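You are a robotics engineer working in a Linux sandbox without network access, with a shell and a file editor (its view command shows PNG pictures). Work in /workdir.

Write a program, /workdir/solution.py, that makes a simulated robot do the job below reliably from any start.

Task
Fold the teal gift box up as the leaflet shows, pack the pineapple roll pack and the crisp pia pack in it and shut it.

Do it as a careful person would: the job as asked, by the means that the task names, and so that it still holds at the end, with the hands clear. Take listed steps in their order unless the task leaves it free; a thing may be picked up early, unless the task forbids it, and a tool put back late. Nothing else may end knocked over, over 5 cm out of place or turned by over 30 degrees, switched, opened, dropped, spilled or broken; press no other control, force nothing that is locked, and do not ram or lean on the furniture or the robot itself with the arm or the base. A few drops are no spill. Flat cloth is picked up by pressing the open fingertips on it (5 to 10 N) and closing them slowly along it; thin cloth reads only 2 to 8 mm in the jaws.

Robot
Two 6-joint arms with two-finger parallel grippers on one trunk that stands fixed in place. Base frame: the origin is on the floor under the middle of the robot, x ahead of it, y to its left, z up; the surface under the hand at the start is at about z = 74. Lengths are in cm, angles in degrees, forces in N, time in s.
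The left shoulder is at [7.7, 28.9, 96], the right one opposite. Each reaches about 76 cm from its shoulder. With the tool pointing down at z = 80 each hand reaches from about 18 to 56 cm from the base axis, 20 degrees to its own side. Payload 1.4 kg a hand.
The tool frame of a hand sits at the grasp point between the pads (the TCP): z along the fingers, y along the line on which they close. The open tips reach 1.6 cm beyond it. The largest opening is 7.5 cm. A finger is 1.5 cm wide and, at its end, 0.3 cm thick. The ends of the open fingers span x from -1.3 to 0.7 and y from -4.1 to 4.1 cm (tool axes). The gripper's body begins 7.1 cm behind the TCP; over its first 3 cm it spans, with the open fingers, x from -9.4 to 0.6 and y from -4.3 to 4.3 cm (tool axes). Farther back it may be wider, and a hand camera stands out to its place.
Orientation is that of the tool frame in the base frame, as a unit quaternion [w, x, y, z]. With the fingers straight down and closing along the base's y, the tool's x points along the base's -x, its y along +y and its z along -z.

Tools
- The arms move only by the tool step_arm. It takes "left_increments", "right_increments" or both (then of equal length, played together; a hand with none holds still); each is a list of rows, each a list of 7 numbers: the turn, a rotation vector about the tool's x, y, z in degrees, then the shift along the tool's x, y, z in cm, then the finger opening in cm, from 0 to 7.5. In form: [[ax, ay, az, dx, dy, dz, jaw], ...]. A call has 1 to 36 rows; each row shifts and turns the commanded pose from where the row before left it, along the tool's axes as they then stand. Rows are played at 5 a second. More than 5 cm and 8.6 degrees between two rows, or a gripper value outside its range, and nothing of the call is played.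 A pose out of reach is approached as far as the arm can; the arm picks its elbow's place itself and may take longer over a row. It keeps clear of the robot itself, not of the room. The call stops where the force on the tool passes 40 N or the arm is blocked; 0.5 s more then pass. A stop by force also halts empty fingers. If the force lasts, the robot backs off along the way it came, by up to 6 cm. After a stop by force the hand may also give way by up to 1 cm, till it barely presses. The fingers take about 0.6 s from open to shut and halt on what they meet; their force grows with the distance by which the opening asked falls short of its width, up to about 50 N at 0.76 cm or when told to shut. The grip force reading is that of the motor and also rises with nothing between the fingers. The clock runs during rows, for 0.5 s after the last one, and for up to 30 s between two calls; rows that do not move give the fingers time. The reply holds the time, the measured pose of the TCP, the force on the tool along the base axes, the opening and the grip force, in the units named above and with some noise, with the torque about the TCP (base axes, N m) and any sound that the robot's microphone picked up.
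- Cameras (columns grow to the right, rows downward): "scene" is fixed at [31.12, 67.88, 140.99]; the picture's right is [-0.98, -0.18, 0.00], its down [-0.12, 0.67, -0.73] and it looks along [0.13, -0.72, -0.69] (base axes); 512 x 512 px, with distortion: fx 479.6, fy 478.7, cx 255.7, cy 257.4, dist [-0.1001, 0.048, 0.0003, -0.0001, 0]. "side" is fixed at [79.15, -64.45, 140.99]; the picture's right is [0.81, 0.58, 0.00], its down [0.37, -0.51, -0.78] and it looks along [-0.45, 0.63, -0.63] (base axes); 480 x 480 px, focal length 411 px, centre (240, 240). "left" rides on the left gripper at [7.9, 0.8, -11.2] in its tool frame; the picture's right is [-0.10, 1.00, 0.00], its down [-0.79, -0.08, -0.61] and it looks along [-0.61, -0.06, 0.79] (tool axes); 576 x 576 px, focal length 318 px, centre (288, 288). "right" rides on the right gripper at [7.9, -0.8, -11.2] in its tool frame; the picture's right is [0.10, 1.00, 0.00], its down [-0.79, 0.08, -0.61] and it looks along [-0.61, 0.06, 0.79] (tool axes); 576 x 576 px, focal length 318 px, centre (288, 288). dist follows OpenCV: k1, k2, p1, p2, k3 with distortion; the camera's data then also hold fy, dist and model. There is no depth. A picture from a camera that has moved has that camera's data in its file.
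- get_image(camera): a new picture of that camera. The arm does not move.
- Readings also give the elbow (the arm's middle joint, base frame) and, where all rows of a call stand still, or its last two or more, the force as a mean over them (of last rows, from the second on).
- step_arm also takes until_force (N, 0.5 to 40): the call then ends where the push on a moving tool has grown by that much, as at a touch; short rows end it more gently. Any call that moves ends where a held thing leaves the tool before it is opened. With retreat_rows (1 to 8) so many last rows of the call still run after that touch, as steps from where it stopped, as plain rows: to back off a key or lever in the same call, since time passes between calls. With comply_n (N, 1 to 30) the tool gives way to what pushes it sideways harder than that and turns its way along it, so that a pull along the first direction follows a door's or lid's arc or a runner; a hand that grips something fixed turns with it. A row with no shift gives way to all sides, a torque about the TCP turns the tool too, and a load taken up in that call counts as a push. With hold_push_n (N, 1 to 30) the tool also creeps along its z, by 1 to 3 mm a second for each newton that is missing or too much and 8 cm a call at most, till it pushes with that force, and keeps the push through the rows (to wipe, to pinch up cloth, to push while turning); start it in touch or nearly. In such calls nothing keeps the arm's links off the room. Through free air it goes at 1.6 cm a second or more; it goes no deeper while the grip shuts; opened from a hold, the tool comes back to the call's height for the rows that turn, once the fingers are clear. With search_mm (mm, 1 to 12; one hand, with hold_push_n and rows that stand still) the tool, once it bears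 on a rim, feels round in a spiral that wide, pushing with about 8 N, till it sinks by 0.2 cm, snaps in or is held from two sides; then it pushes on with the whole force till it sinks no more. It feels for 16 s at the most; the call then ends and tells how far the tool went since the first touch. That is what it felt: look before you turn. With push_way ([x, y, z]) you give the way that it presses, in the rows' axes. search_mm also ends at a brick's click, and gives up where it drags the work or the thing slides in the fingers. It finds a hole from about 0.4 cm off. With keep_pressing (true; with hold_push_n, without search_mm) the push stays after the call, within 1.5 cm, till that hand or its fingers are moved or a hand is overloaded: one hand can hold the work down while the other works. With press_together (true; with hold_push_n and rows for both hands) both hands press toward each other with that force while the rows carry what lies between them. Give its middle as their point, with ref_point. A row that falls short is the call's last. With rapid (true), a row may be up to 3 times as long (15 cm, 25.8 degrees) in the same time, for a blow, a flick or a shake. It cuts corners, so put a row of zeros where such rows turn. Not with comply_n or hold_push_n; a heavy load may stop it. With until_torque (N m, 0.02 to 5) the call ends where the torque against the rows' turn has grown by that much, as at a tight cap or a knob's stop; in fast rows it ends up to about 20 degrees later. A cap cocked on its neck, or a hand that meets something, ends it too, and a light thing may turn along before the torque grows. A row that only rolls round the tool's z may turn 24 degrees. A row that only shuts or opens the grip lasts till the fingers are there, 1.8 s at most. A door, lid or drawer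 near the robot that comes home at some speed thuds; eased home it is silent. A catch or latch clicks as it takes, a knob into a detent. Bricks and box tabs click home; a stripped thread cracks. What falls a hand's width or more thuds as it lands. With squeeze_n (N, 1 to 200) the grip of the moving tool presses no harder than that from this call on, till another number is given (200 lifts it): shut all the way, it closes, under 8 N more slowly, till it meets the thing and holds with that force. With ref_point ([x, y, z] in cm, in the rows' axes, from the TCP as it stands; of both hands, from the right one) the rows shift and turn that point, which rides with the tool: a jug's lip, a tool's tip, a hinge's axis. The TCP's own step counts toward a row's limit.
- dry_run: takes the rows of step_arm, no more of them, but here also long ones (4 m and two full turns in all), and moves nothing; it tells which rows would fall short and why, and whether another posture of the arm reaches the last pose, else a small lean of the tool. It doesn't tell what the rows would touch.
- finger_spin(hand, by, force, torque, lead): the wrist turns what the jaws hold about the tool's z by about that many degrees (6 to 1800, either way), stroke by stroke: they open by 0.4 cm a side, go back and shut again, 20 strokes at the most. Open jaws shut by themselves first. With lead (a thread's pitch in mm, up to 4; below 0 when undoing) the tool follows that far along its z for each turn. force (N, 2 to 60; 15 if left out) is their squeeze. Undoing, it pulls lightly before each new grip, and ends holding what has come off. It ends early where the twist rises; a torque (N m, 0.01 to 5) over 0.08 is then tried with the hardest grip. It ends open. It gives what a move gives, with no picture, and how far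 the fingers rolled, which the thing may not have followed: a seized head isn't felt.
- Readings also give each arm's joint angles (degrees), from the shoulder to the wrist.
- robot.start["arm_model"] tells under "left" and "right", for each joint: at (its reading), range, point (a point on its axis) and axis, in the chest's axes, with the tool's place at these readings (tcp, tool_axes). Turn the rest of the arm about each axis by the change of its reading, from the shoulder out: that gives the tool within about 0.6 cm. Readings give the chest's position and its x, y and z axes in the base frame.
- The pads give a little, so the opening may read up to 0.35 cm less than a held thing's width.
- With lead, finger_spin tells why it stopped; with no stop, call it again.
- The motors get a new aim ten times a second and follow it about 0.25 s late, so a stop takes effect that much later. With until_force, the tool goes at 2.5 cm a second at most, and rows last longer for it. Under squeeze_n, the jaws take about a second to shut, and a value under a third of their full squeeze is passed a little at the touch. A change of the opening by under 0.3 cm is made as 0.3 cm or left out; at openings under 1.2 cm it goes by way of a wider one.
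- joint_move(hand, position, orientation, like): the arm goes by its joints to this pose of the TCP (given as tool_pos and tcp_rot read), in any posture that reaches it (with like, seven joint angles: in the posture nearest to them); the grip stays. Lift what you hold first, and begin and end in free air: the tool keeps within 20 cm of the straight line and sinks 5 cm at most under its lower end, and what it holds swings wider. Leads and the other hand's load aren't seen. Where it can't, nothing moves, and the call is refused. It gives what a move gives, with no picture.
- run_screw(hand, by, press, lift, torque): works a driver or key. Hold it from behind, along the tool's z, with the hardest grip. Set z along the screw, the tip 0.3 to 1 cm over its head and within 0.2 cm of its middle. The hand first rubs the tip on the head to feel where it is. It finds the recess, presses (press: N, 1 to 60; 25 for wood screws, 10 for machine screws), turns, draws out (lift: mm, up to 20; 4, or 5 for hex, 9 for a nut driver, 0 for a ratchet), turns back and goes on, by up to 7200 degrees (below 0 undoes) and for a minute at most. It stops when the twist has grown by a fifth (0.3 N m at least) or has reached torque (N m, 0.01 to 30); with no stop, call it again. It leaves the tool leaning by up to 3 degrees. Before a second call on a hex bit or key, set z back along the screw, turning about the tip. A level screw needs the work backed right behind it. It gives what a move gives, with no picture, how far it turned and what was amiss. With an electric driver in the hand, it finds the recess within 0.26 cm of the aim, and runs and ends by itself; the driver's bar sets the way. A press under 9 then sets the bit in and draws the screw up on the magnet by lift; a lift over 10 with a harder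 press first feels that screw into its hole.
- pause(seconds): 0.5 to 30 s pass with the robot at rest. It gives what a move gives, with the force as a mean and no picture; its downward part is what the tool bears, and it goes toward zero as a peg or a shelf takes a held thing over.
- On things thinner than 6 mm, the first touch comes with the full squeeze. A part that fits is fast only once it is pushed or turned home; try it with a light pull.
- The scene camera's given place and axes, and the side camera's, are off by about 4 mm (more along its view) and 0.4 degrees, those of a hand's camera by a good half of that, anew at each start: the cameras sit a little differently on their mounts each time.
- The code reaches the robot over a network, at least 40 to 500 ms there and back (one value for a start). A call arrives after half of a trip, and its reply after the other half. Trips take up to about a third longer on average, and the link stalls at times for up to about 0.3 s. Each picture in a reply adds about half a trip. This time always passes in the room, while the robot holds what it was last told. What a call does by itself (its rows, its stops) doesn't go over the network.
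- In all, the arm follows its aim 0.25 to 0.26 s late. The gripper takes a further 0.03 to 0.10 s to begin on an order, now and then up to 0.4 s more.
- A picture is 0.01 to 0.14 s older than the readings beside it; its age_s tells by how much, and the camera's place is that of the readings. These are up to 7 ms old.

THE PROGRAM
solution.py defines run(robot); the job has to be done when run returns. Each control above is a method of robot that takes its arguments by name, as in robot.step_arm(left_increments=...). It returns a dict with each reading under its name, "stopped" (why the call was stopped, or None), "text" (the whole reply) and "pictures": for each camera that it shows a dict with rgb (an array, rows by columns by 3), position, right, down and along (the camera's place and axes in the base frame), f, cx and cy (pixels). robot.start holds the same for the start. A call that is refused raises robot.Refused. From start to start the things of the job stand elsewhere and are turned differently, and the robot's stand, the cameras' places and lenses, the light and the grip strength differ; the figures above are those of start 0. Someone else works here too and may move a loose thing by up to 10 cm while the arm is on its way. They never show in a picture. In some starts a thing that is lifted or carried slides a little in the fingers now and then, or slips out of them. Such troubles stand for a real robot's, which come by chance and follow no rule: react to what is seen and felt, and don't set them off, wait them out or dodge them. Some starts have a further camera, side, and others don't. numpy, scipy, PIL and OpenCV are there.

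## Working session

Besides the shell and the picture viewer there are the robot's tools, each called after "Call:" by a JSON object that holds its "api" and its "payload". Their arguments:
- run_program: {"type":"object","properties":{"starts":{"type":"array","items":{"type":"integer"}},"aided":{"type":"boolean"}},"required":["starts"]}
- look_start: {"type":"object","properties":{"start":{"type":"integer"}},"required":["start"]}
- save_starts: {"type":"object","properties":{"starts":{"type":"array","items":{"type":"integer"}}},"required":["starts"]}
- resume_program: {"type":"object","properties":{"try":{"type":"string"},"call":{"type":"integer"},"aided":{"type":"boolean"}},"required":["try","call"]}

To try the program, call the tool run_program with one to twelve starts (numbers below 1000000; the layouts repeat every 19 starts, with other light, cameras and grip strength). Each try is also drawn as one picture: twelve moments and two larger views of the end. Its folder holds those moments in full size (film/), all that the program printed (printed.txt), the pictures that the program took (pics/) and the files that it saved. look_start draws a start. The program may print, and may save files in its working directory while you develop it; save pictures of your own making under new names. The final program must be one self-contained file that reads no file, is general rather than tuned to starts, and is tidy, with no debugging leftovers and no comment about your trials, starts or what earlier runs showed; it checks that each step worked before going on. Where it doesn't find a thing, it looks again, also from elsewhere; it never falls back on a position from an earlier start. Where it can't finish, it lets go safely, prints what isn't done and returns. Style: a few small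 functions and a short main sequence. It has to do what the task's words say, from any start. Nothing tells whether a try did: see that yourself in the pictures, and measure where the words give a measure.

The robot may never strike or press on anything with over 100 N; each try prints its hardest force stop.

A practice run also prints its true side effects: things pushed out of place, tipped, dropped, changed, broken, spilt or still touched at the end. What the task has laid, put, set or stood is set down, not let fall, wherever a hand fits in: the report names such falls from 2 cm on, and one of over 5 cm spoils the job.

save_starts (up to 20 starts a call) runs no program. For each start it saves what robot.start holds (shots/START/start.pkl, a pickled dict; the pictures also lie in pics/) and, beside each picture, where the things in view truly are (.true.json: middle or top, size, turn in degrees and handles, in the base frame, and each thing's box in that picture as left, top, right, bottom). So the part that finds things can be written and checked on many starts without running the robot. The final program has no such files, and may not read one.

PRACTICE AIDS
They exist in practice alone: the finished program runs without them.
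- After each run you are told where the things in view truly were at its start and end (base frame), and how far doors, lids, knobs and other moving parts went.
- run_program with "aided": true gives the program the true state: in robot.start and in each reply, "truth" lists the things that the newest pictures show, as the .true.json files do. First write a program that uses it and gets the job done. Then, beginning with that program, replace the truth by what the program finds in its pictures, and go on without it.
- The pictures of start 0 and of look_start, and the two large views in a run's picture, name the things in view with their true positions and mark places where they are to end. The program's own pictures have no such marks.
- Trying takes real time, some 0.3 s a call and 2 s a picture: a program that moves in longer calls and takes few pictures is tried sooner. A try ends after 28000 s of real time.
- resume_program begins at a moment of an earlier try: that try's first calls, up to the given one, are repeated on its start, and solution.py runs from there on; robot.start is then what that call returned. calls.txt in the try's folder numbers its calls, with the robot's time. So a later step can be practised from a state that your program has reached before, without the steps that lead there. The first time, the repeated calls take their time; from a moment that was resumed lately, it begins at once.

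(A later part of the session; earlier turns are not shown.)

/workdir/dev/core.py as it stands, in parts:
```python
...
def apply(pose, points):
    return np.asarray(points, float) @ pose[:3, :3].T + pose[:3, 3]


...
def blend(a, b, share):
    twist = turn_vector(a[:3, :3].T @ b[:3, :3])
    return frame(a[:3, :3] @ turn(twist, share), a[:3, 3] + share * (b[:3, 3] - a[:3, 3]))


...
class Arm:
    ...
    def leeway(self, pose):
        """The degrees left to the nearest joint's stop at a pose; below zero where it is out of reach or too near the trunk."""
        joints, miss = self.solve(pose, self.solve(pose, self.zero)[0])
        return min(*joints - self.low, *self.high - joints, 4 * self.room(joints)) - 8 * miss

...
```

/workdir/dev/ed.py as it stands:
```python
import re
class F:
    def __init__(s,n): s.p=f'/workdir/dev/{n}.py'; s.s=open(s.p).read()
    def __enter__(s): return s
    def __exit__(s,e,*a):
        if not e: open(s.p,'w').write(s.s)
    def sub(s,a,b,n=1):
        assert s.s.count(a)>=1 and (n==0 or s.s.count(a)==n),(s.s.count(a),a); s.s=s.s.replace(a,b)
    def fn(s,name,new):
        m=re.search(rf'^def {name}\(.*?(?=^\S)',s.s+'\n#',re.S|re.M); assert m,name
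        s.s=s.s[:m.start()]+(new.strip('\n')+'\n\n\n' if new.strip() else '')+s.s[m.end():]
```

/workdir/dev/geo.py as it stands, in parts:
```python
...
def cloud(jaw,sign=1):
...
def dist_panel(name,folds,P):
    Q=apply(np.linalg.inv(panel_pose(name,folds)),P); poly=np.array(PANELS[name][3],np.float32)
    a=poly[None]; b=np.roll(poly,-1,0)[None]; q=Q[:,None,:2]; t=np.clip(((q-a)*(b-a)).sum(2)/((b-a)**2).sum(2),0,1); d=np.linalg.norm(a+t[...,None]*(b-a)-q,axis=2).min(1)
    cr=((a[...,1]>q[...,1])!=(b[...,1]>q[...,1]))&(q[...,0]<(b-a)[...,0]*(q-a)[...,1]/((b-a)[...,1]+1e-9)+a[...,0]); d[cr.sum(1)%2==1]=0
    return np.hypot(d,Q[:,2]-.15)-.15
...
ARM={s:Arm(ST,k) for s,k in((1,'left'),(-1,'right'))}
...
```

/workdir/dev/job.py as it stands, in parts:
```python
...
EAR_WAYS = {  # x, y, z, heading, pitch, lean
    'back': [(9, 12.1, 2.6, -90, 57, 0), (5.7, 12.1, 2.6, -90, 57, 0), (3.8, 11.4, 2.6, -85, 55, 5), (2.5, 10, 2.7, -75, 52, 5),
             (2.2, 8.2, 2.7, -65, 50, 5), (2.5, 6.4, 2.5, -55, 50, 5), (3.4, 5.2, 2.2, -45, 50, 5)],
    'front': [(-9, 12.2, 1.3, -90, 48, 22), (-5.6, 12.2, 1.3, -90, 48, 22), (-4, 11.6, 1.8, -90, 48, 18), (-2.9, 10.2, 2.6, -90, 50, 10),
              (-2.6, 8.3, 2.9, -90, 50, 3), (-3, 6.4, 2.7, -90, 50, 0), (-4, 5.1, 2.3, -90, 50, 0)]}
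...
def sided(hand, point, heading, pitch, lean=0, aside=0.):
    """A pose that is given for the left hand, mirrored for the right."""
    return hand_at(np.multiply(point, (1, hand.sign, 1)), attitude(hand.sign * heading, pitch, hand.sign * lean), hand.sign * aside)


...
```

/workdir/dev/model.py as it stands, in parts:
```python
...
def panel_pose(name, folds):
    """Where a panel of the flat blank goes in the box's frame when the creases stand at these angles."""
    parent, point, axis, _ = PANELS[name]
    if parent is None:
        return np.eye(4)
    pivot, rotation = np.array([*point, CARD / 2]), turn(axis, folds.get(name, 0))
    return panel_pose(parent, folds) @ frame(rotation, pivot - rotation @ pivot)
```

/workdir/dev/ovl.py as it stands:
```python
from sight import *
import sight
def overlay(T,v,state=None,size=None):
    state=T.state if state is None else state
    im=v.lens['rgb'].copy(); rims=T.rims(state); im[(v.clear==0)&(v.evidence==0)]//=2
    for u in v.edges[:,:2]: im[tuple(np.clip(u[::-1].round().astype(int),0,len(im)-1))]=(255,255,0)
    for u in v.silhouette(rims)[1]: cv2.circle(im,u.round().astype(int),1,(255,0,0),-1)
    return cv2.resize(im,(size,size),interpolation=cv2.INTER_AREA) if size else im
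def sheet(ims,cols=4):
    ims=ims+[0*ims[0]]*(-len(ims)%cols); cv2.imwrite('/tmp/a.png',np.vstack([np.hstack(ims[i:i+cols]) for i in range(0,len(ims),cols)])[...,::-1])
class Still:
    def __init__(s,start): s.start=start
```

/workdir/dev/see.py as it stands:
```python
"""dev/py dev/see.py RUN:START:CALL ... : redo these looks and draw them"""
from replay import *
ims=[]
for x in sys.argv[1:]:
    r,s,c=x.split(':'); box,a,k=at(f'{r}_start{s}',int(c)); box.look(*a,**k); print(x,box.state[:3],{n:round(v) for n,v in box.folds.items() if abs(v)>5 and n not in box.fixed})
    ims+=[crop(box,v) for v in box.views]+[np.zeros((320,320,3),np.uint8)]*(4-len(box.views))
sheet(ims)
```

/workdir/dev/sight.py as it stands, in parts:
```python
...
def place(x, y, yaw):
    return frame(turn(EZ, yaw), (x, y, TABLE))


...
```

View /tmp/a.png

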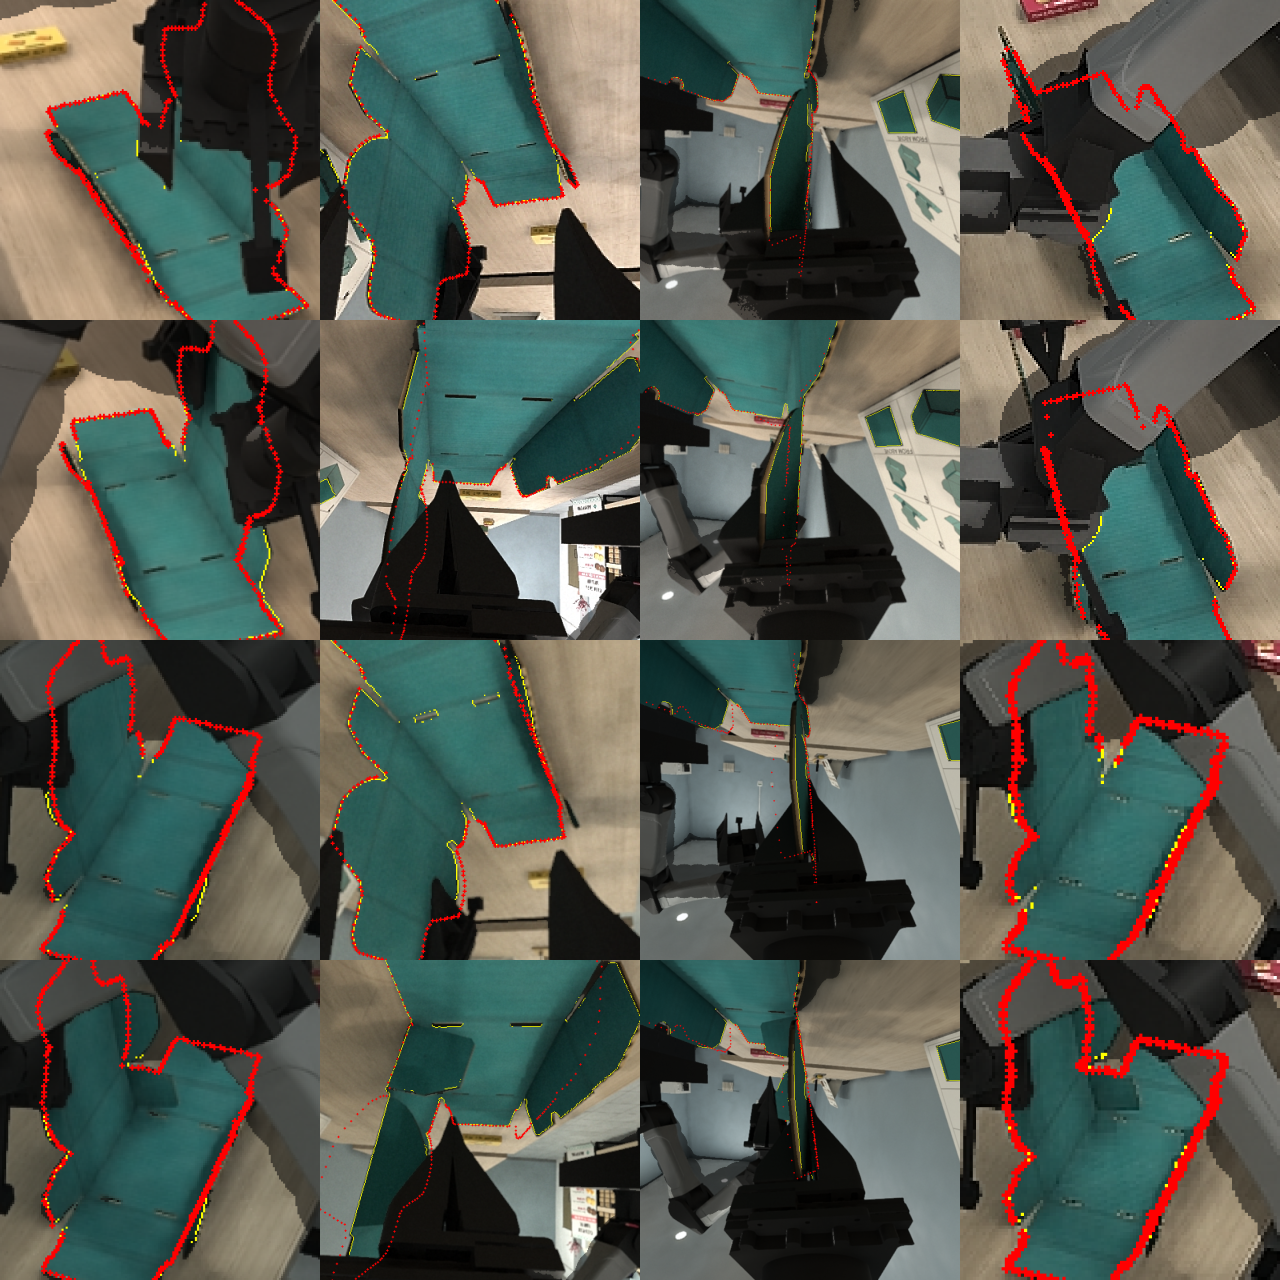

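```bash
cd /workdir && ls dev; cat dev/geo.py | cut -c1-220 | head -70
```

```text
__pycache__
base0.py
build.py
cal0.pkl
core.py
core_087.py
ed.py
exp.py
fake.py
fk.py
geo.py
h.py
harness
hz.py
job.py
job_088.py
job_105.py
k1.py
k2.py
k3.py
k4.py
k5.py
k6.py
kin.py
kin0.py
kj.py
kload.py
lc
ld
lg
ll
merged_108.py
model.py
mot.py
ovl.py
pics.py
py
rect.py
replay.py
see.py
sh.py
show.py
sight.py
steps.py
steps_085.py
stub.py
t1.py
t2.py
t3.py
t4.py
t5.py
t6.py
t7.py
t8.py
vis0.py
"""offline checks: hand cloud, clearances, drawings, fake robot"""
import sys,pickle; sys.path.insert(0,'/workdir/dev')
from model import *
np.set_printoptions(precision=1,suppress=True,linewidth=200)
def boxpts(lo,hi,d=.6):
    g=np.stack(np.meshgrid(*[np.linspace(a,b,max(2,int((b-a)/d)+1)) for a,b in zip(lo,hi)]),-1).reshape(-1,3); return g[((g==lo)|(g==hi)).any(1)]
def cloud(jaw,sign=1):
    C={}; F=[]
    for z in np.arange(1.6,-7.2,-.3):
        lo=np.interp(z,[-5.3,-3.3,-2,-.3,1.6],[-9.4,-6,-4,-2,-.3]); t=np.interp(z,[-7,1.6],[1.9,.3])
        for x in np.linspace(lo,.55,int((.55-lo)/.4)+2):
            for y in (0,t): F+=[(x,jaw/2+y,z),(x,-jaw/2-y,z)]
    F=np.array(F); C['tip']=F[F[:,2]>0]; C['finger']=F[F[:,2]<=0]
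    C['body']=boxpts((-10,-4.3,-10.2),(.6,4.3,-7.1))
    C['motor']=np.array([(-4.7+3.3*np.cos(a),3.3*np.sin(a),z) for a in np.arange(0,6.28,.25) for z in np.arange(-24,-10,.7)])
    c=np.array([7.9,.8*sign,-11.2]); C['cam']=np.r_[c+np.array([.8,0,-1])+boxpts((-1.3,)*3,(1.3,)*3),np.linspace((-1.5,0,-15),c+(.8,0,-1),20)]
    return C
def dist_panel(name,folds,P):
    Q=apply(np.linalg.inv(panel_pose(name,folds)),P); poly=np.array(PANELS[name][3],np.float32)
    a=poly[None]; b=np.roll(poly,-1,0)[None]; q=Q[:,None,:2]; t=np.clip(((q-a)*(b-a)).sum(2)/((b-a)**2).sum(2),0,1); d=np.linalg.norm(a+t[...,None]*(b-a)-q,axis=2).min(1)
    cr=((a[...,1]>q[...,1])!=(b[...,1]>q[...,1]))&(q[...,0]<(b-a)[...,0]*(q-a)[...,1]/((b-a)[...,1]+1e-9)+a[...,0]); d[cr.sum(1)%2==1]=0
    return np.hypot(d,Q[:,2]-.15)-.15
def clear(T,jaw,sign,folds,lim=1.):
    """T: hand in box frame"""
    out=[]
    for part,P in cloud(jaw,sign).items():
        P=apply(T,P)
        if P[:,2].min()<lim and part not in('tip','finger'): out.append(f'{part}/table {P[:,2].min():.1f}')
        for n in PANELS:
            if part in('tip','finger') and np.allclose(panel_pose(n,folds),np.eye(4)): continue
            d=dist_panel(n,folds,P).min()
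            if d<lim: out.append(f'{part}/{n} {d:.1f}')
    return ', '.join(out)
def between(Ta,ja,Tb,jb):
    from scipy.spatial import cKDTree
    return cKDTree(apply(Ta,np.vstack(list(cloud(ja,1).values())))).query(apply(Tb,np.vstack(list(cloud(jb,-1).values()))))[0].min()
ST=pickle.load(open('/workdir/shots/0/start.pkl','rb'))
ARM={s:Arm(ST,k) for s,k in((1,'left'),(-1,'right'))}
def reach(T,sign,push=(0,0,0)):
    """T in world"""
    A=ARM[sign]; q,m=A.invert(T,A.joints); q,m=A.invert(T,q); A.aim=q; A.push=np.array(push,float); O=A.order(); q2,m2=A.invert(O,q)
    cam=apply(O,(7.9,.8*sign,-11.2)); j5=A.chain(q2)[2][3]; marg=np.minimum(q2-A.low,A.high-q2)
    s=f'J{marg.argmin()+1} {marg.min():.0f}'+(f' MISS {max(m,m2):.1f}' if max(m,m2)>.2 else '')+(f' CAM {cam[0]:.1f}' if cam[0]<19.3 and cam[2]<88.5 else '')+(f' WRIST {j5[0]:.1f}' if j5[0]<19.5 and j5[1]*sign<33 else ''
    return s+(' gap %.1f'%gap(O,T)[0] if np.any(push) else '')
def draw(scenes,S=300,k=7.5):
    rows=[]
    for folds,hands in scenes:
        ims=[]
        for u,v,o in((EX,EZ,(0,10)),(-EY,EZ,(0,10)),(EX,EY,(0,0))):
            im=np.full((S,S,3),255,np.uint8); px=lambda P:np.c_[S/2+k*(P@u-o[0]),S/2-k*(P@v-o[1])].astype(np.int32)
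            for T,jaw,sign in hands:
                for x,y in px(apply(T,np.vstack(list(cloud(jaw,sign).values())))): cv2.circle(im,(int(x),int(y)),1,(255,170,120) if sign>0 else (130,130,255),-1)
            for n,(_,_,_,poly) in PANELS.items(): cv2.polylines(im,[px(apply(panel_pose(n,folds),np.c_[poly,[.15]*len(poly)]))],True,(0,110,0),1,cv2.LINE_AA)
            ims.append(im)
        rows.append(np.vstack(ims))
    cv2.imwrite('/tmp/a.png',np.hstack(rows))
def tube(a,b,r,d=.9):
    a,b=np.array(a,float),np.array(b,float); n=np.linalg.norm(b-a); z=(b-a)/n; x=np.cross(z,EX if abs(z[0])<.9 else EY); x/=np.linalg.norm(x); y=np.cross(z,x)
    A=np.arange(0,6.28,d/r); ring=np.outer(np.cos(A),x)+np.outer(np.sin(A),y)
    return np.vstack([a+t*z+r*ring for t in np.linspace(0,n,int(n/d)+2)]+[e+k*r*ring for e in (a,b) for k in (.3,.65)])
def links(A,q):
    T,ax,pv=A.chain(q); c=pv[5]+ax[5]*((pv[4]-pv[5])@ax[5]); o=pv[4]-c; o/=np.linalg.norm(o)
    return {'housing':tube(c+3*o,c+9.7*o,3.6),'wrist':tube(pv[3]-4*ax[3],pv[3]+4*ax[3],3.7),'forearm':tube(pv[3],pv[2]+5*EZ,3.7,1.5)}
def clear_all(box,T,jaw,sign,folds,lim=1.,skip=('tip',)):
    """T in world"""
    A=ARM[sign]; q=A.invert(T,A.invert(T,A.joints)[0])[0]; inv=np.linalg.inv(box); out=[]
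    C={k:apply(inv@T,P) for k,P in cloud(jaw,sign).items()}; C.update({k:apply(inv,P) for k,P in links(A,q).items()})
    for part,P in C.items():
        if part in skip: continue
        if P[:,2].min()<lim and part not in('tip','finger'): out.append(f'{part}/table {P[:,2].min():.1f}')
```

```bash
cd /workdir && cat > /tmp/g.py <<'E'
from geo import *
from job import *
A=ARM[-1]
def audit(way,Fs,box=place(41.5,0,0)):
    P=[sided(A,s[:3],*s[3:]) for s in way]
    for i in range(len(P)-1):
        for t in (0,.33,.66)+((1,) if i==len(P)-2 else ()):
            T=blend(P[i],P[i+1],t); C={k:apply(T,p) for k,p in cloud(0,-1).items()}; allp=np.vstack(list(C.values()))
            e=next((a for a in range(-12,175,2) if dist_panel('right back ear',{**Fs,'right back ear':a},allp).min()>0.02 and (apply(np.linalg.inv(panel_pose('right back ear',{**Fs,'right back ear':a})),apply(T,TIP))[2]<0)),None)
            near=None if e is None else allp[dist_panel('right back ear',{**Fs,'right back ear':e},allp).argmin()]
            print(i,t,'wing %.1f lid %.1f cam %.1f inner %.1f low %.1f'%(dist_panel('right wing',Fs,allp).min(),dist_panel('lid',Fs,allp).min(),C['cam'][:,2].min(),dist_panel('right inner',Fs,allp).min(),C['tip'][:,2].min()),'ear',e,None if e is None else apply(np.linalg.inv(T),near),'lee %.0f %.0f'%(A.leeway(place(40,0,4)@T),A.leeway(place(44,0,-4)@T)))
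Fs={'back':79,'lid':5,'right inner':18}
if __name__=='__main__':
    audit(EAR_WAYS['back'],Fs); print()
    audit([(9, 12.3, 2.8, -90, 58, 0), (6, 12.3, 2.8, -90, 58, 10), (3.9, 11.5, 2.8, -90, 57, 16), (2.5, 10, 2.8, -78, 53, 12),
             (2.2, 8.2, 2.7, -65, 50, 7), (2.5, 6.4, 2.5, -55, 50, 5), (3.4, 5.2, 2.2, -45, 50, 5)],Fs)
E
dev/py /tmp/g.py
```

```text
0 0 wing -0.1 lid 4.8 cam 1.4 inner 4.6 low 2.5 ear -12 [ 0.2  0.7 -0.5] lee 28 29
0 0.33 wing -0.1 lid 4.7 cam 1.4 inner 4.0 low 2.5 ear -4 [-0.2  0.7 -0.5] lee 28 29
0 0.66 wing 0.4 lid 4.6 cam 1.4 inner 3.7 low 2.5 ear 12 [-1.6  0.6  0.1] lee 28 30
1 0 wing 0.4 lid 4.7 cam 1.4 inner 3.6 low 2.5 ear 26 [-1.6  0.6  0.1] lee 28 30
1 0.33 wing 1.2 lid 4.6 cam 1.5 inner 3.7 low 2.5 ear 36 [-1.6  0.6  0.1] lee 29 31
1 0.66 wing 1.1 lid 4.6 cam 1.7 inner 3.9 low 2.5 ear 46 [-1.6  0.6  0.1] lee 31 33
2 0 wing 1.4 lid 4.8 cam 1.9 inner 4.0 low 2.4 ear 54 [-1.6  0.6  0.1] lee 33 36
2 0.33 wing 1.6 lid 4.7 cam 2.2 inner 4.4 low 2.5 ear 62 [-1.6  0.6  0.1] lee 35 39
2 0.66 wing 2.0 lid 4.6 cam 2.5 inner 4.0 low 2.5 ear 70 [-1.6  0.6  0.1] lee 39 43
3 0 wing 2.5 lid 4.4 cam 2.8 inner 3.6 low 2.5 ear 78 [-0.3  0.3  1.6] lee 42 47
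3 0.33 wing 2.6 lid 4.0 cam 2.9 inner 3.0 low 2.5 ear 86 [-0.3  0.3  1.6] lee 45 47
3 0.66 wing 2.7 lid 3.6 cam 3.1 inner 2.4 low 2.5 ear 94 [-0.3  0.3  1.6] lee 43 46
4 0 wing 2.8 lid 3.4 cam 3.3 inner 1.7 low 2.5 ear 102 [-0.3  0.3  1.6] lee 42 46
4 0.33 wing 2.7 lid 3.1 cam 3.2 inner 1.2 low 2.5 ear 112 [-0.3  0.3  1.6] lee 41 45
4 0.66 wing 2.7 lid 2.9 cam 3.2 inner 1.2 low 2.4 ear 120 [-0.3  0.3  1.6] lee 41 45
5 0 wing 2.7 lid 2.7 cam 3.1 inner 1.3 low 2.3 ear 128 [-0.3 -0.3  1.6] lee 41 46
5 0.33 wing 2.4 lid 2.5 cam 3.0 inner 1.5 low 2.2 ear 134 [-0.3 -0.3  1.6] lee 41 46
5 0.66 wing 2.2 lid 2.2 cam 2.9 inner 1.7 low 2.1 ear 142 [-0.3 -0.3  1.6] lee 41 47
5 1 wing 2.0 lid 2.0 cam 2.8 inner 2.0 low 2.0 ear 150 [-0.3 -0.3  1.6] lee 42 48

0 0 wing 0.2 lid 5.0 cam 1.3 inner 4.7 low 2.7 ear -12 [ 0.2  0.6 -0.2] lee 27 28
0 0.33 wing 0.2 lid 4.8 cam 1.3 inner 4.1 low 2.7 ear -4 [-0.5  0.6 -0.2] lee 27 29
0 0.66 wing 0.3 lid 4.8 cam 1.2 inner 3.7 low 2.6 ear 10 [-1.3  0.6  0.1] lee 28 30
1 0 wing 1.6 lid 4.9 cam 1.2 inner 3.5 low 2.6 ear 26 [-1.6  0.6  0.1] lee 28 30
1 0.33 wing 2.2 lid 4.8 cam 1.3 inner 3.7 low 2.6 ear 36 [-1.6  0.6  0.1] lee 29 31
1 0.66 wing 2.6 lid 4.9 cam 1.4 inner 3.8 low 2.6 ear 46 [-1.6  0.6  0.1] lee 29 33
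2 0 wing 3.4 lid 5.1 cam 1.5 inner 3.9 low 2.6 ear 54 [-1.6  0.6  0.1] lee 30 34
2 0.33 wing 3.4 lid 4.9 cam 1.8 inner 4.2 low 2.6 ear 62 [-1.6  0.6  0.1] lee 34 38
2 0.66 wing 3.5 lid 4.9 cam 2.1 inner 4.0 low 2.6 ear 70 [-1.6  0.6  0.1] lee 38 43
3 0 wing 3.8 lid 4.9 cam 2.5 inner 3.6 low 2.6 ear 78 [-0.3  0.3  1.6] lee 42 44
3 0.33 wing 3.7 lid 4.7 cam 2.7 inner 3.0 low 2.6 ear 86 [-0.3  0.3  1.6] lee 42 44
3 0.66 wing 3.6 lid 4.2 cam 3.0 inner 2.4 low 2.5 ear 94 [-0.3  0.3  1.6] lee 41 44
4 0 wing 3.2 lid 3.6 cam 3.3 inner 1.7 low 2.5 ear 102 [-0.3  0.3  1.6] lee 41 45
4 0.33 wing 3.0 lid 3.3 cam 3.2 inner 1.2 low 2.4 ear 112 [-0.3  0.3  1.6] lee 41 45
4 0.66 wing 2.8 lid 3.0 cam 3.1 inner 1.2 low 2.4 ear 120 [-0.3  0.3  1.6] lee 40 45
5 0 wing 2.7 lid 2.7 cam 3.1 inner 1.3 low 2.3 ear 128 [-0.3 -0.3  1.6] lee 41 46
5 0.33 wing 2.4 lid 2.5 cam 3.0 inner 1.5 low 2.2 ear 134 [-0.3 -0.3  1.6] lee 41 46
5 0.66 wing 2.2 lid 2.2 cam 2.9 inner 1.7 low 2.1 ear 142 [-0.3 -0.3  1.6] lee 41 47
5 1 wing 2.0 lid 2.0 cam 2.8 inner 2.0 low 2.0 ear 150 [-0.3 -0.3  1.6] lee 42 48
```

```bash
cd /workdir && cp /tmp/g.py dev/earway.py && cat > /tmp/g2.py <<'E'
from earway import *
audit([(9.6, 15.4, 3.4, -90, 61, 15),(9.6, 12.3, 3.4, -90, 61, 15), (6.2, 12.3, 3.4, -90, 61, 15), (4, 11.5, 3.1, -88, 58, 13), (2.5, 10, 2.8, -77, 53, 9),
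             (2.2, 8.2, 2.7, -65, 50, 6)],Fs)
print()
audit([(10.2, 15.4, 3, -90, 59, 30),(10.2, 12.2, 3, -90, 59, 30), (6.4, 12.2, 3, -90, 59, 22), (4, 11.5, 2.9, -88, 57, 15), (2.5, 10, 2.8, -77, 53, 9)],Fs)
E
dev/py /tmp/g2.py
```

```text
0 0 wing 3.7 lid 7.9 cam 1.0 inner 4.2 low 3.2 ear -12 [-0.3  0.3  1.6] lee 22 26
0 0.33 wing 2.7 lid 7.0 cam 1.0 inner 4.3 low 3.2 ear -12 [-0.6  0.4  1.3] lee 24 26
0 0.66 wing 1.7 lid 6.0 cam 1.0 inner 4.1 low 3.2 ear -12 [-0.4  0.5  0.7] lee 24 27
1 0 wing 0.6 lid 5.1 cam 1.0 inner 4.2 low 3.2 ear -12 [ 0.2  0.6 -0.2] lee 25 28
1 0.33 wing 0.6 lid 4.8 cam 1.0 inner 4.2 low 3.2 ear -8 [-1.1  0.5  0.7] lee 25 28
1 0.66 wing 1.1 lid 4.7 cam 1.0 inner 4.1 low 3.2 ear 8 [-1.1  0.5  0.7] lee 25 28
2 0 wing 2.1 lid 4.7 cam 1.0 inner 4.0 low 3.2 ear 24 [-1.1  0.5  0.7] lee 25 28
2 0.33 wing 2.5 lid 4.7 cam 1.2 inner 4.0 low 3.1 ear 34 [-1.4  0.5  0.4] lee 26 30
2 0.66 wing 2.8 lid 4.7 cam 1.4 inner 4.1 low 3.0 ear 44 [-1.4  0.5  0.4] lee 28 31
3 0 wing 3.0 lid 4.9 cam 1.5 inner 4.2 low 2.9 ear 52 [-1.4  0.5  0.4] lee 29 33
3 0.33 wing 2.9 lid 4.8 cam 1.8 inner 4.5 low 2.8 ear 60 [-1.4  0.5  0.4] lee 33 37
3 0.66 wing 3.0 lid 4.8 cam 2.2 inner 4.0 low 2.7 ear 70 [-1.6  0.6  0.1] lee 37 42
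4 0 wing 3.3 lid 4.8 cam 2.6 inner 3.6 low 2.6 ear 78 [-0.3  0.3  1.6] lee 42 46
4 0.33 wing 3.3 lid 4.4 cam 2.8 inner 3.0 low 2.6 ear 86 [-0.3  0.3  1.6] lee 43 45
4 0.66 wing 3.2 lid 3.9 cam 3.0 inner 2.4 low 2.5 ear 94 [-0.3  0.3  1.6] lee 42 45
4 1 wing 3.0 lid 3.5 cam 3.3 inner 1.7 low 2.5 ear 102 [-0.3  0.3  1.6] lee 41 45

0 0 wing 3.5 lid 8.1 cam 1.2 inner 3.2 low 2.8 ear -12 [-1.1  0.5  0.7] lee 23 30
0 0.33 wing 2.4 lid 7.1 cam 1.2 inner 2.7 low 2.8 ear -12 [-1.4  0.5  0.4] lee 26 31
0 0.66 wing 1.4 lid 6.1 cam 1.2 inner 2.5 low 2.8 ear -12 [-1.6  0.6  0.1] lee 27 31
1 0 wing 0.4 lid 5.0 cam 1.2 inner 2.8 low 2.8 ear -12 [-1.9  0.6 -0.2] lee 28 33
1 0.33 wing 1.0 lid 4.8 cam 1.2 inner 3.0 low 2.8 ear -4 [-1.6  0.6  0.1] lee 28 32
1 0.66 wing 1.7 lid 4.7 cam 1.2 inner 3.3 low 2.8 ear 12 [-1.6  0.6  0.1] lee 28 32
2 0 wing 2.5 lid 4.7 cam 1.2 inner 3.5 low 2.8 ear 28 [-1.6  0.6  0.1] lee 28 32
2 0.33 wing 2.8 lid 4.7 cam 1.3 inner 3.7 low 2.8 ear 38 [-1.6  0.6  0.1] lee 29 33
2 0.66 wing 3.1 lid 4.8 cam 1.4 inner 3.9 low 2.7 ear 46 [-1.6  0.6  0.1] lee 30 34
3 0 wing 3.2 lid 5.0 cam 1.6 inner 4.0 low 2.7 ear 54 [-1.6  0.6  0.1] lee 31 35
3 0.33 wing 3.1 lid 4.8 cam 1.9 inner 4.3 low 2.7 ear 62 [-1.6  0.6  0.1] lee 34 39
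3 0.66 wing 3.1 lid 4.8 cam 2.2 inner 4.0 low 2.6 ear 70 [-1.6  0.6  0.1] lee 38 43
3 1 wing 3.3 lid 4.8 cam 2.6 inner 3.6 low 2.6 ear 78 [-0.3  0.3  1.6] lee 42 46
```

```bash
cd /workdir && cat > /tmp/e.py <<'E'
from ed import *
with F('job') as f:
    f.sub("[(9, 12.1, 2.6, -90, 57, 0), (5.7, 12.1, 2.6, -90, 57, 0), (3.8, 11.4, 2.6, -85, 55, 5), (2.5, 10, 2.7, -75, 52, 5),",
          "[(9.7, 12.4, 3.3, -90, 60, 20), (6.3, 12.3, 3.3, -90, 60, 18), (4, 11.5, 3.1, -88, 58, 13), (2.5, 10, 2.8, -77, 53, 9),")
E
dev/py /tmp/e.py; cat dev/replay.py; dev/py dev/see.py 112:13:287; dev/lg 112 fold_ears 2>/dev/null| awk '/^---/{p=($2=="start16")} p'
```

```text
"""offline: a robot that serves a run's pictures from a given picture number on"""
import pickle,json,glob,sys
from job import *
from ovl import overlay,sheet
np.set_printoptions(precision=2,suppress=True,linewidth=220)
class Pics:
    def __init__(s,d,n): s.d,s.n=d,n
    def get_image(s,camera):
        f=next(f for f in sorted(glob.glob(f'{s.d}/pics/*_{camera}.png'),key=lambda f:int(f.split('/')[-1].split('_')[0])) if int(f.split('/')[-1].split('_')[0])>=s.n)
        s.n=int(f.split('/')[-1].split('_')[0])+1; p=json.load(open(f[:-3]+'json')); p['rgb']=cv2.imread(f)[...,::-1].copy(); return {'pictures':{camera:p}}
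def load(d,name,n):
    d='/workdir/runs/'+d; o=pickle.load(open(f'{d}/{name}.pkl','rb')); box=pickle.loads(o[1] if name.startswith('at_') else o[0]); box.robot=Pics(d,n); return box,o[1:]
def picno(d,call):
    d='/workdir/runs/'+d; G=[int(l.split()[0]) for l in open(d+'/calls.txt') if 'get_image' in l]; P=sorted(int(f.split('/')[-1].split('_')[0]) for f in glob.glob(d+'/pics/*.png'))
    return P[G.index(call)-len(G)]
def at(d,call):
    box,(a,k)=load(d,f'pre{call}',picno(d,call)); return box,a,k
def crop(box,v,size=320,r=17,state=None):
    im=overlay(box,v,state); m,z=v.project(apply(box.pose,(0,0,6))); r=int(min(r*v.lens['f']/z,len(im)//2)); m=np.clip(m,r,len(im)-r).astype(int)
    return cv2.resize(im[m[1]-r:m[1]+r,m[0]-r:m[0]+r],(size,size),interpolation=cv2.INTER_AREA)
112:13:287 [41.17  0.77  3.59] {'front': 93, 'back': 80, 'left back ear': -12, 'left wing': 14, 'left inner': 12, 'right back ear': -11, 'right inner': 15}
--- start16
== fold_ears @289 t=476.8
#296 lean_lid:364 [41.9 0.9 0.4] d[-0.8 -0. -0.6] q0.91 F=90/71 B=84. LFe=-1/-12 RFe=-5 LBe=-15. RBe=-9. LI=24. RI=13 LW=15/19
#308 sweep_ear:398 [44.3 2.3 -2.2] d[-0.6 0.1 -0.2] q0.87 F=89 B=90. RFe=-5/-8 LBe=-15. RBe=81?/40 LI=24 RI=13. LW=15/40 RW=-2/37
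#319 sweep_ear:398 [44.7 0.6 3.8] d[-0.6 0.1 0.8] q0.82 F=87. B=90. RFe=81?/2 LBe=-14. RBe=81/40 LI=24 RI=13. lid=2/-5 LW=15/4 RW=-2/36
#328 sweep:424 [43. -0.1 2.1] d[-0.7 0. 0.1] q0.85 F=87 B=84 LFe=-1/-12 RFe=81/2 LBe=-14. RBe=81/40 LI=24. RI=13. LW=12/6 RW=-1/36
#338 lean_lid:364 [42.9 -0.2 1.6] d[-0.7 -0. -0.4] q0.88 F=87. B=79. LFe=-1/-12 LBe=-14. RBe=39. LI=24. RI=12 LW=11/4 RW=-1/36
#349 sweep_ear:398 [42.9 -0.1 1.6] d[-0.7 0.1 -0.4] q0.86 F=88 B=80. LBe=-14. RBe=84?. LI=24 RI=12. LW=10/4 RW=-1/36
#362 sweep_ear:398 [42.9 -0.1 1.1] d[-0.7 0.1 -0.9] q0.83 F=77 B=80. RFe=79?/84 LBe=-14. RBe=84. LI=24 RI=12. LW=10/4 RW=-1/36
#371 sweep:424 [43. -0.2 1.3] d[-0.6 -0. -0.7] q0.87 F=78 B=81 LFe=-0/-12 RFe=79/84 LBe=-14. RBe=85. LI=24. RI=12. LW=8. RW=-1/36
#379 lean_lid:364 [42.7 0.2 2. ] d[-0.7 0. -0. ] q0.88 F=77. B=80. RFe=89/83 LBe=-14. RBe=85. LI=24 RI=12. LW=8. RW=-1/4
#391 sweep_ear:398 [42.7 0.2 1.9] d[-0.6 0.1 -0.1] q0.91 F=77 B=78. LFe=-0/-12 RFe=89/83 LBe=83?. RBe=85. LI=24. RI=12 LW=8. RW=-0/4
#402 sweep_ear:398 [42.6 0.3 1.8] d[-0.7 0.1 -0.2] q0.91 F=78 B=79. LFe=80?/84 RFe=89/83 LBe=83. RBe=85. LI=24. RI=12 lid=1/4 LW=7. RW=-0/4
#411 sweep:424 [42.7 0.1 1.8] d[-0.6 -0.1 -0.2] q0.86 F=79 B=78 LFe=80/84 RFe=89/83 LBe=83. RBe=85. LI=24. RI=12. LW=7. RW=0/15
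== fold_sides @414 t=687.8
#421 lean_lid:364 [42.8 0.3 2. ] d[-0.6 -0. -0. ] q0.88 F=80/77 B=82. LFe=80 RFe=89/83 LBe=83. RBe=85. LI=24 RI=12. LW=7. RW=0/4
#429 nudge_front:410 [42.6 0.3 1.6] d[-0.7 -0. -0.4] q0.87 F=89. B=81. LFe=80/84 RFe=89/83 LBe=83. RBe=85. LI=24 RI=13 LW=8. RW=0/4
#438 roll_side:447 [42.5 0.3 2.1] d[-0.7 0.1 -0.9] q0.87 F=89. B=81. LFe=80/90 RFe=89/83 LBe=83/90 RBe=85. LO=85/90 LT=16?/8 LI=37?. RI=13 LW=8. RW=1/4
#444 lean_lid:364 [42.6 0.4 1.6] d[-0.7 0.1 -0.4] q0.88 F=89. B=90/87 LFe=80/90 RFe=89/83 LBe=83/90 RBe=85. LO=84/90 LT=15/7 LI=36. RI=13 LW=8. RW=1/4
#467 roll_side:460 [43.3 0.1 2.1] d[-0.7 -0.1 -0.9] q0.87 F=88 B=89 LFe=91?/84 RFe=89/83 LBe=88?/85 RBe=85. LO=99/51 LT=84?/40 LI=100?/71 RI=12. LW=7. RW=1/15
#477 lean_lid:364 [43.3 0.3 2.2] d[-0.7 0. -0.8] q0.87 F=89. B=81. LFe=91 RFe=89/83 LBe=88/85 RBe=85. LO=99 LT=84 LI=100/70 RI=13. LW=7. RW=1/4
#486 roll_side:447 [43.3 0.2 1.9] d[-0.8 0.1 -0.1] q0.88 F=88. B=81. LFe=91/84 RFe=89/83 LBe=88/85 RBe=85. LO=52. LT=45?/40 LI=65?/70 RI=13 LW=7. RW=1/4
#492 lean_lid:364 [43.5 0. 1.2] d[-0.7 0. -0.8] q0.89 F=88. B=90/87 LFe=91/84 RFe=89/83 LBe=88/85 RBe=85. LO=51. LT=46/40 LI=65/70 RI=13 LW=7. RW=1/4
#515 roll_side:460 [45.3 -0.3 1.2] d[-0.7 -0.1 -0.8] q0.87 F=88 B=90 LFe=90?/86 RFe=89/83 LBe=90?/99 RBe=85. LO=66/17 LT=86?/46 LI=103?/67 RI=13. LW=7. RW=1/15
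#524 lean_lid:364 [45.3 0.1 0.8] d[-0.7 0.2 -0.2] q0.83 F=89. B=82. LFe=90 RFe=89/83 LBe=90/99 RBe=85. LO=66 LT=86 LI=103 RI=13. LW=7. RW=1/4
#533 roll_side:447 [45.2 0.1 1.2] d[-0.8 0.2 0.2] q0.87 F=88. B=82. LFe=90/87 RFe=89 LBe=90/99 RBe=85. LO=32/23 LT=14?/56 LI=33?/78 RI=13 LW=8. RW=2.
#539 lean_lid:364 [45.3 0.1 0.8] d[-0.8 0.2 -0.2] q0.87 F=88. B=90. LFe=90/87 RFe=89/83 LBe=90/99 RBe=85. LO=30/22 LT=15/55 LI=33/78 RI=13 LW=8. RW=2.
#561 roll_side:460 [45.1 0.5 2. ] d[-0.7 -0.1 -1. ] q0.88 F=88 B=90 LFe=90?/86 RFe=89/83 LBe=91?/97 RBe=85 LO=64/13 LT=109?/39 LI=126?/58 RI=13. LW=8. RW=2/14
== STOP could not latch the left side
```

View /tmp/a.png

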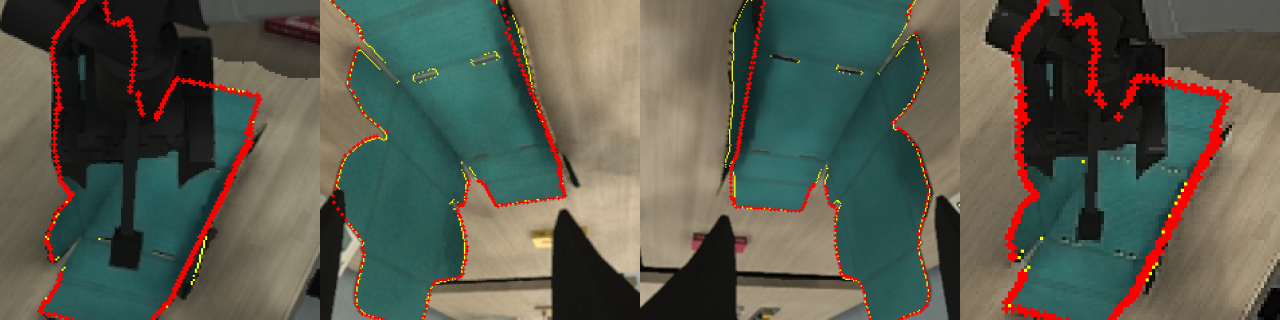

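```bash
cd /workdir && dev/ll 112 16 433 467; echo; dev/ll 112 8 385 430 | grep -E 'roll_side|follow|lean'; grep -h -B1 -A1 'follow' runs/11[12]_start*/log.txt | grep -E 'lean_lid' | grep -o ' B=[^ ]*' | tr -d '\n'; dev/py dev/see.py 112:16:444 112:16:467
```

```text
433 roll_side:443 L at [-2.5 22.4 0.6] err [-0.4 0.1 -0.3] w 0.00/41 F [0 1 2] gap 0.5
434 roll_side:444 L at [-1.4 22.4 1.1] err [0.7 0.2 0.2] w 0.00/41 F [-1 0 -1] gap 1.5
435 roll_side:444 L at [-2.3 22.3 0.8] err [-0.2 0 -0.1] w 0.00/41 F [3 2 -3] gap 0.9
436 roll_side:445 L at [-2.3 19 1] err [-0.2 0.4 -0.4] w 0.00/41 F [2 2 -3] gap 1.0
437 follow:439 L at [-2.1 8.5 6.9] err [0 -0.2 0] w 6.37/0 F [-2 3 2] gap 0.6
#438 roll_side:447 [42.5 0.3 2.1] d[-0.7 0.1 -0.9] q0.87 F=89 B=81 LFe=80/90 RFe=89/83 LBe=83/90 RBe=85 LO=85/90 LT=16?/8 LI=37? RI=13 LW=8 RW=1/4
442 lean_lid:362 R at [6.2 -5.6 11.9] err [0.3 -0.1 0.5] w 0.22/54 F [4 -2 7] gap 3.2
443 lean_lid:363 R at [6.1 -5.6 11.8] err [0.3 0 0.4] w 0.22/54 F [0 -1 11] gap 5.2
#444 lean_lid:364 [42.6 0.4 1.6] d[-0.7 0.1 -0.4] q0.88 F=89 B=90/87 LFe=80/90 RFe=89/83 LBe=83/90 RBe=85 LO=84/90 LT=15/7 LI=36 RI=13 LW=8 RW=1/4
448 follow:439 L at [-1.1 6.6 1.8] err [0.2 -0.6 0.2] w 2.99/0 F [-3 2 2] gap 1.1
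449 roll_side:450 L at [-1.2 6.9 1.7] err [0.1 -0.3 0.1] w 2.99/1 F [1 -1 1] gap 2.7
450 roll_side:452 L at [-1 7.8 1.6] err [0.3 0 0] w 0.86/29 F [2 -3 0] gap 0.6
451 roll_side:453 L at [-1.2 7.4 1.5] err [0.2 -0.6 0] w 1.40/36 F [-5 9 10] gap 3.6
452 roll_side:454 L at [-1 7.4 1.6] err [0.3 -0.6 -0.1] w 1.30/31 F [0 1 2] gap 0.8
453 roll_side:455 L at [-1.3 7.5 1.5] err [0 -0.2 -0.3] w 3.02/0 F [2 -2 -1] gap 0.8
454 roll_side:452 L at [-1.3 7.5 1.5] err [0.1 -0.3 -0.1] w 0.86/38 F [-2 1 0] gap 0.6
455 roll_side:453 L at [-1.5 7.4 1.4] err [-0.2 -0.6 -0.1] w 1.44/35 F [-5 8 11] gap 3.3
456 roll_side:454 L at [-1.4 7.4 1.5] err [0 -0.6 -0.2] w 1.30/27 F [2 0 1] gap 0.9
457 roll_side:455 L at [-1.3 7.5 1.6] err [0.1 -0.2 -0.2] w 2.99/1 F [2 -2 -2] gap 0.8
458 roll_side:452 L at [-1.2 7.5 1.5] err [0.1 -0.3 -0.1] w 0.83/54 F [-2 -1 0] gap 0.6
459 roll_side:453 L at [-1.3 6.8 1.4] err [0.1 -1.2 -0.1] w 1.19/54 F [-7 12 11] gap 3.6
460 roll_side:454 L at [-1.1 6.8 1.7] err [0.3 -1.2 0] w 1.04/54 F [-1 3 1] gap 1.2
461 roll_side:455 L at [-1.3 7.6 1.5] err [0.1 -0.1 -0.3] w 3.02/1 F [3 -3 -2] gap 0.8
462 withdraw:52 L at [-8 25.1 22.7] err [0 0.2 -0.3] w 7.49/0 F [-2 -1 -2] gap 0.5
463 let_slip:379 R at [6.3 -5.7 12] err [0.5 -0.1 0.6] w 0.22/54 F [0 -3 6] gap 2.5
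464 let_slip:380 R at [5.4 -5.5 11.1] err [-0.4 0.1 -0.3] w 4.50/0 F [2 0 2] gap 1.2
465 let_slip:381 R at [6 -14.5 12.3] err [0.2 -0.4 -0.1] w 4.50/0 F [-5 1 0] gap 0.3
466 withdraw:52 R at [-9.5 -25.1 23.2] err [-0.2 0 0.2] w 7.49/0 F [3 0 2] gap 0.7
#467 roll_side:460 [43.3 0.1 2.1] d[-0.7 -0.1 -0.9] q0.87 F=88 B=89 LFe=91?/84 RFe=89/83 LBe=88?/85 RBe=85 LO=99/51 LT=84?/40 LI=100?/71 RI=12 LW=7 RW=1/15

408 lean_lid:362 R at [8.1 -5.3 11.5] err [0.5 0.2 0.3] w 0.21/50 F [5 0 5] gap 2.7
409 lean_lid:363 R at [7.9 -5.3 11.5] err [0.3 0.2 0.2] w 0.21/50 F [1 0 10] gap 4.4
#410 lean_lid:364 [41.3 0.2 0] d[-0.3 0.1 0] q0.89 F=76 B=78 LFe=80 RFe=81/85 LBe=87 RBe=85 LI=9 RI=17 lid=4 LW=15.
422 roll_side:443 L at [-2.7 22.3 0.9] err [-0.6 0 0] w 0.00/36 F [-1 1 2] gap 0.7
423 roll_side:444 L at [-1.6 22.4 1] err [0.5 0.1 0.1] w 0.00/37 F [-2 0 3] gap 0.6
424 roll_side:444 L at [-2.3 22.2 0.9] err [-0.2 -0.1 0] w 0.00/36 F [0 0 1] gap 1.3
425 roll_side:445 L at [-2.2 20.3 0.5] err [-0.1 1.7 -0.9] w 0.00/36 F [0 9 -1] gap 2.2
426 follow:439 L at [-2.2 8.5 7.2] err [-0.1 -0.2 0.3] w 6.36/0 F [-3 3 3] gap 0.7
#427 roll_side:447 [41.3 -0.3 0.6] d[-0.1 0 -0.4] q0.89 F=88/85 B=78 LFe=80/90 RFe=81 LBe=87/90 RBe=84 LO=90 LT=5?/9 LI=28?/23 RI=17 lid=4 LW=15.
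 B=89. B=88 B=89. B=88. B=88. B=88 B=88. B=87 B=88. B=90. B=89. B=90 B=89. B=91 B=90/87 B=90/87 B=90. B=87. B=88 B=88. B=90 B=87. B=86 B=87. B=88.112:16:444 [42.61  0.4   1.6 ] {'front': 89, 'back': 90, 'left front ear': 80, 'left back ear': 83, 'left wing': 8, 'left outer': 84, 'left top': 15, 'left inner': 36, 'right front ear': 89, 'right back ear': 85, 'right inner': 13}
112:16:467 [43.31  0.08  2.07] {'front': 88, 'back': 89, 'left front ear': 91, 'left back ear': 88, 'left wing': 7, 'left outer': 99, 'left top': 84, 'left inner': 100, 'right front ear': 89, 'right back ear': 85, 'right inner': 12}
```

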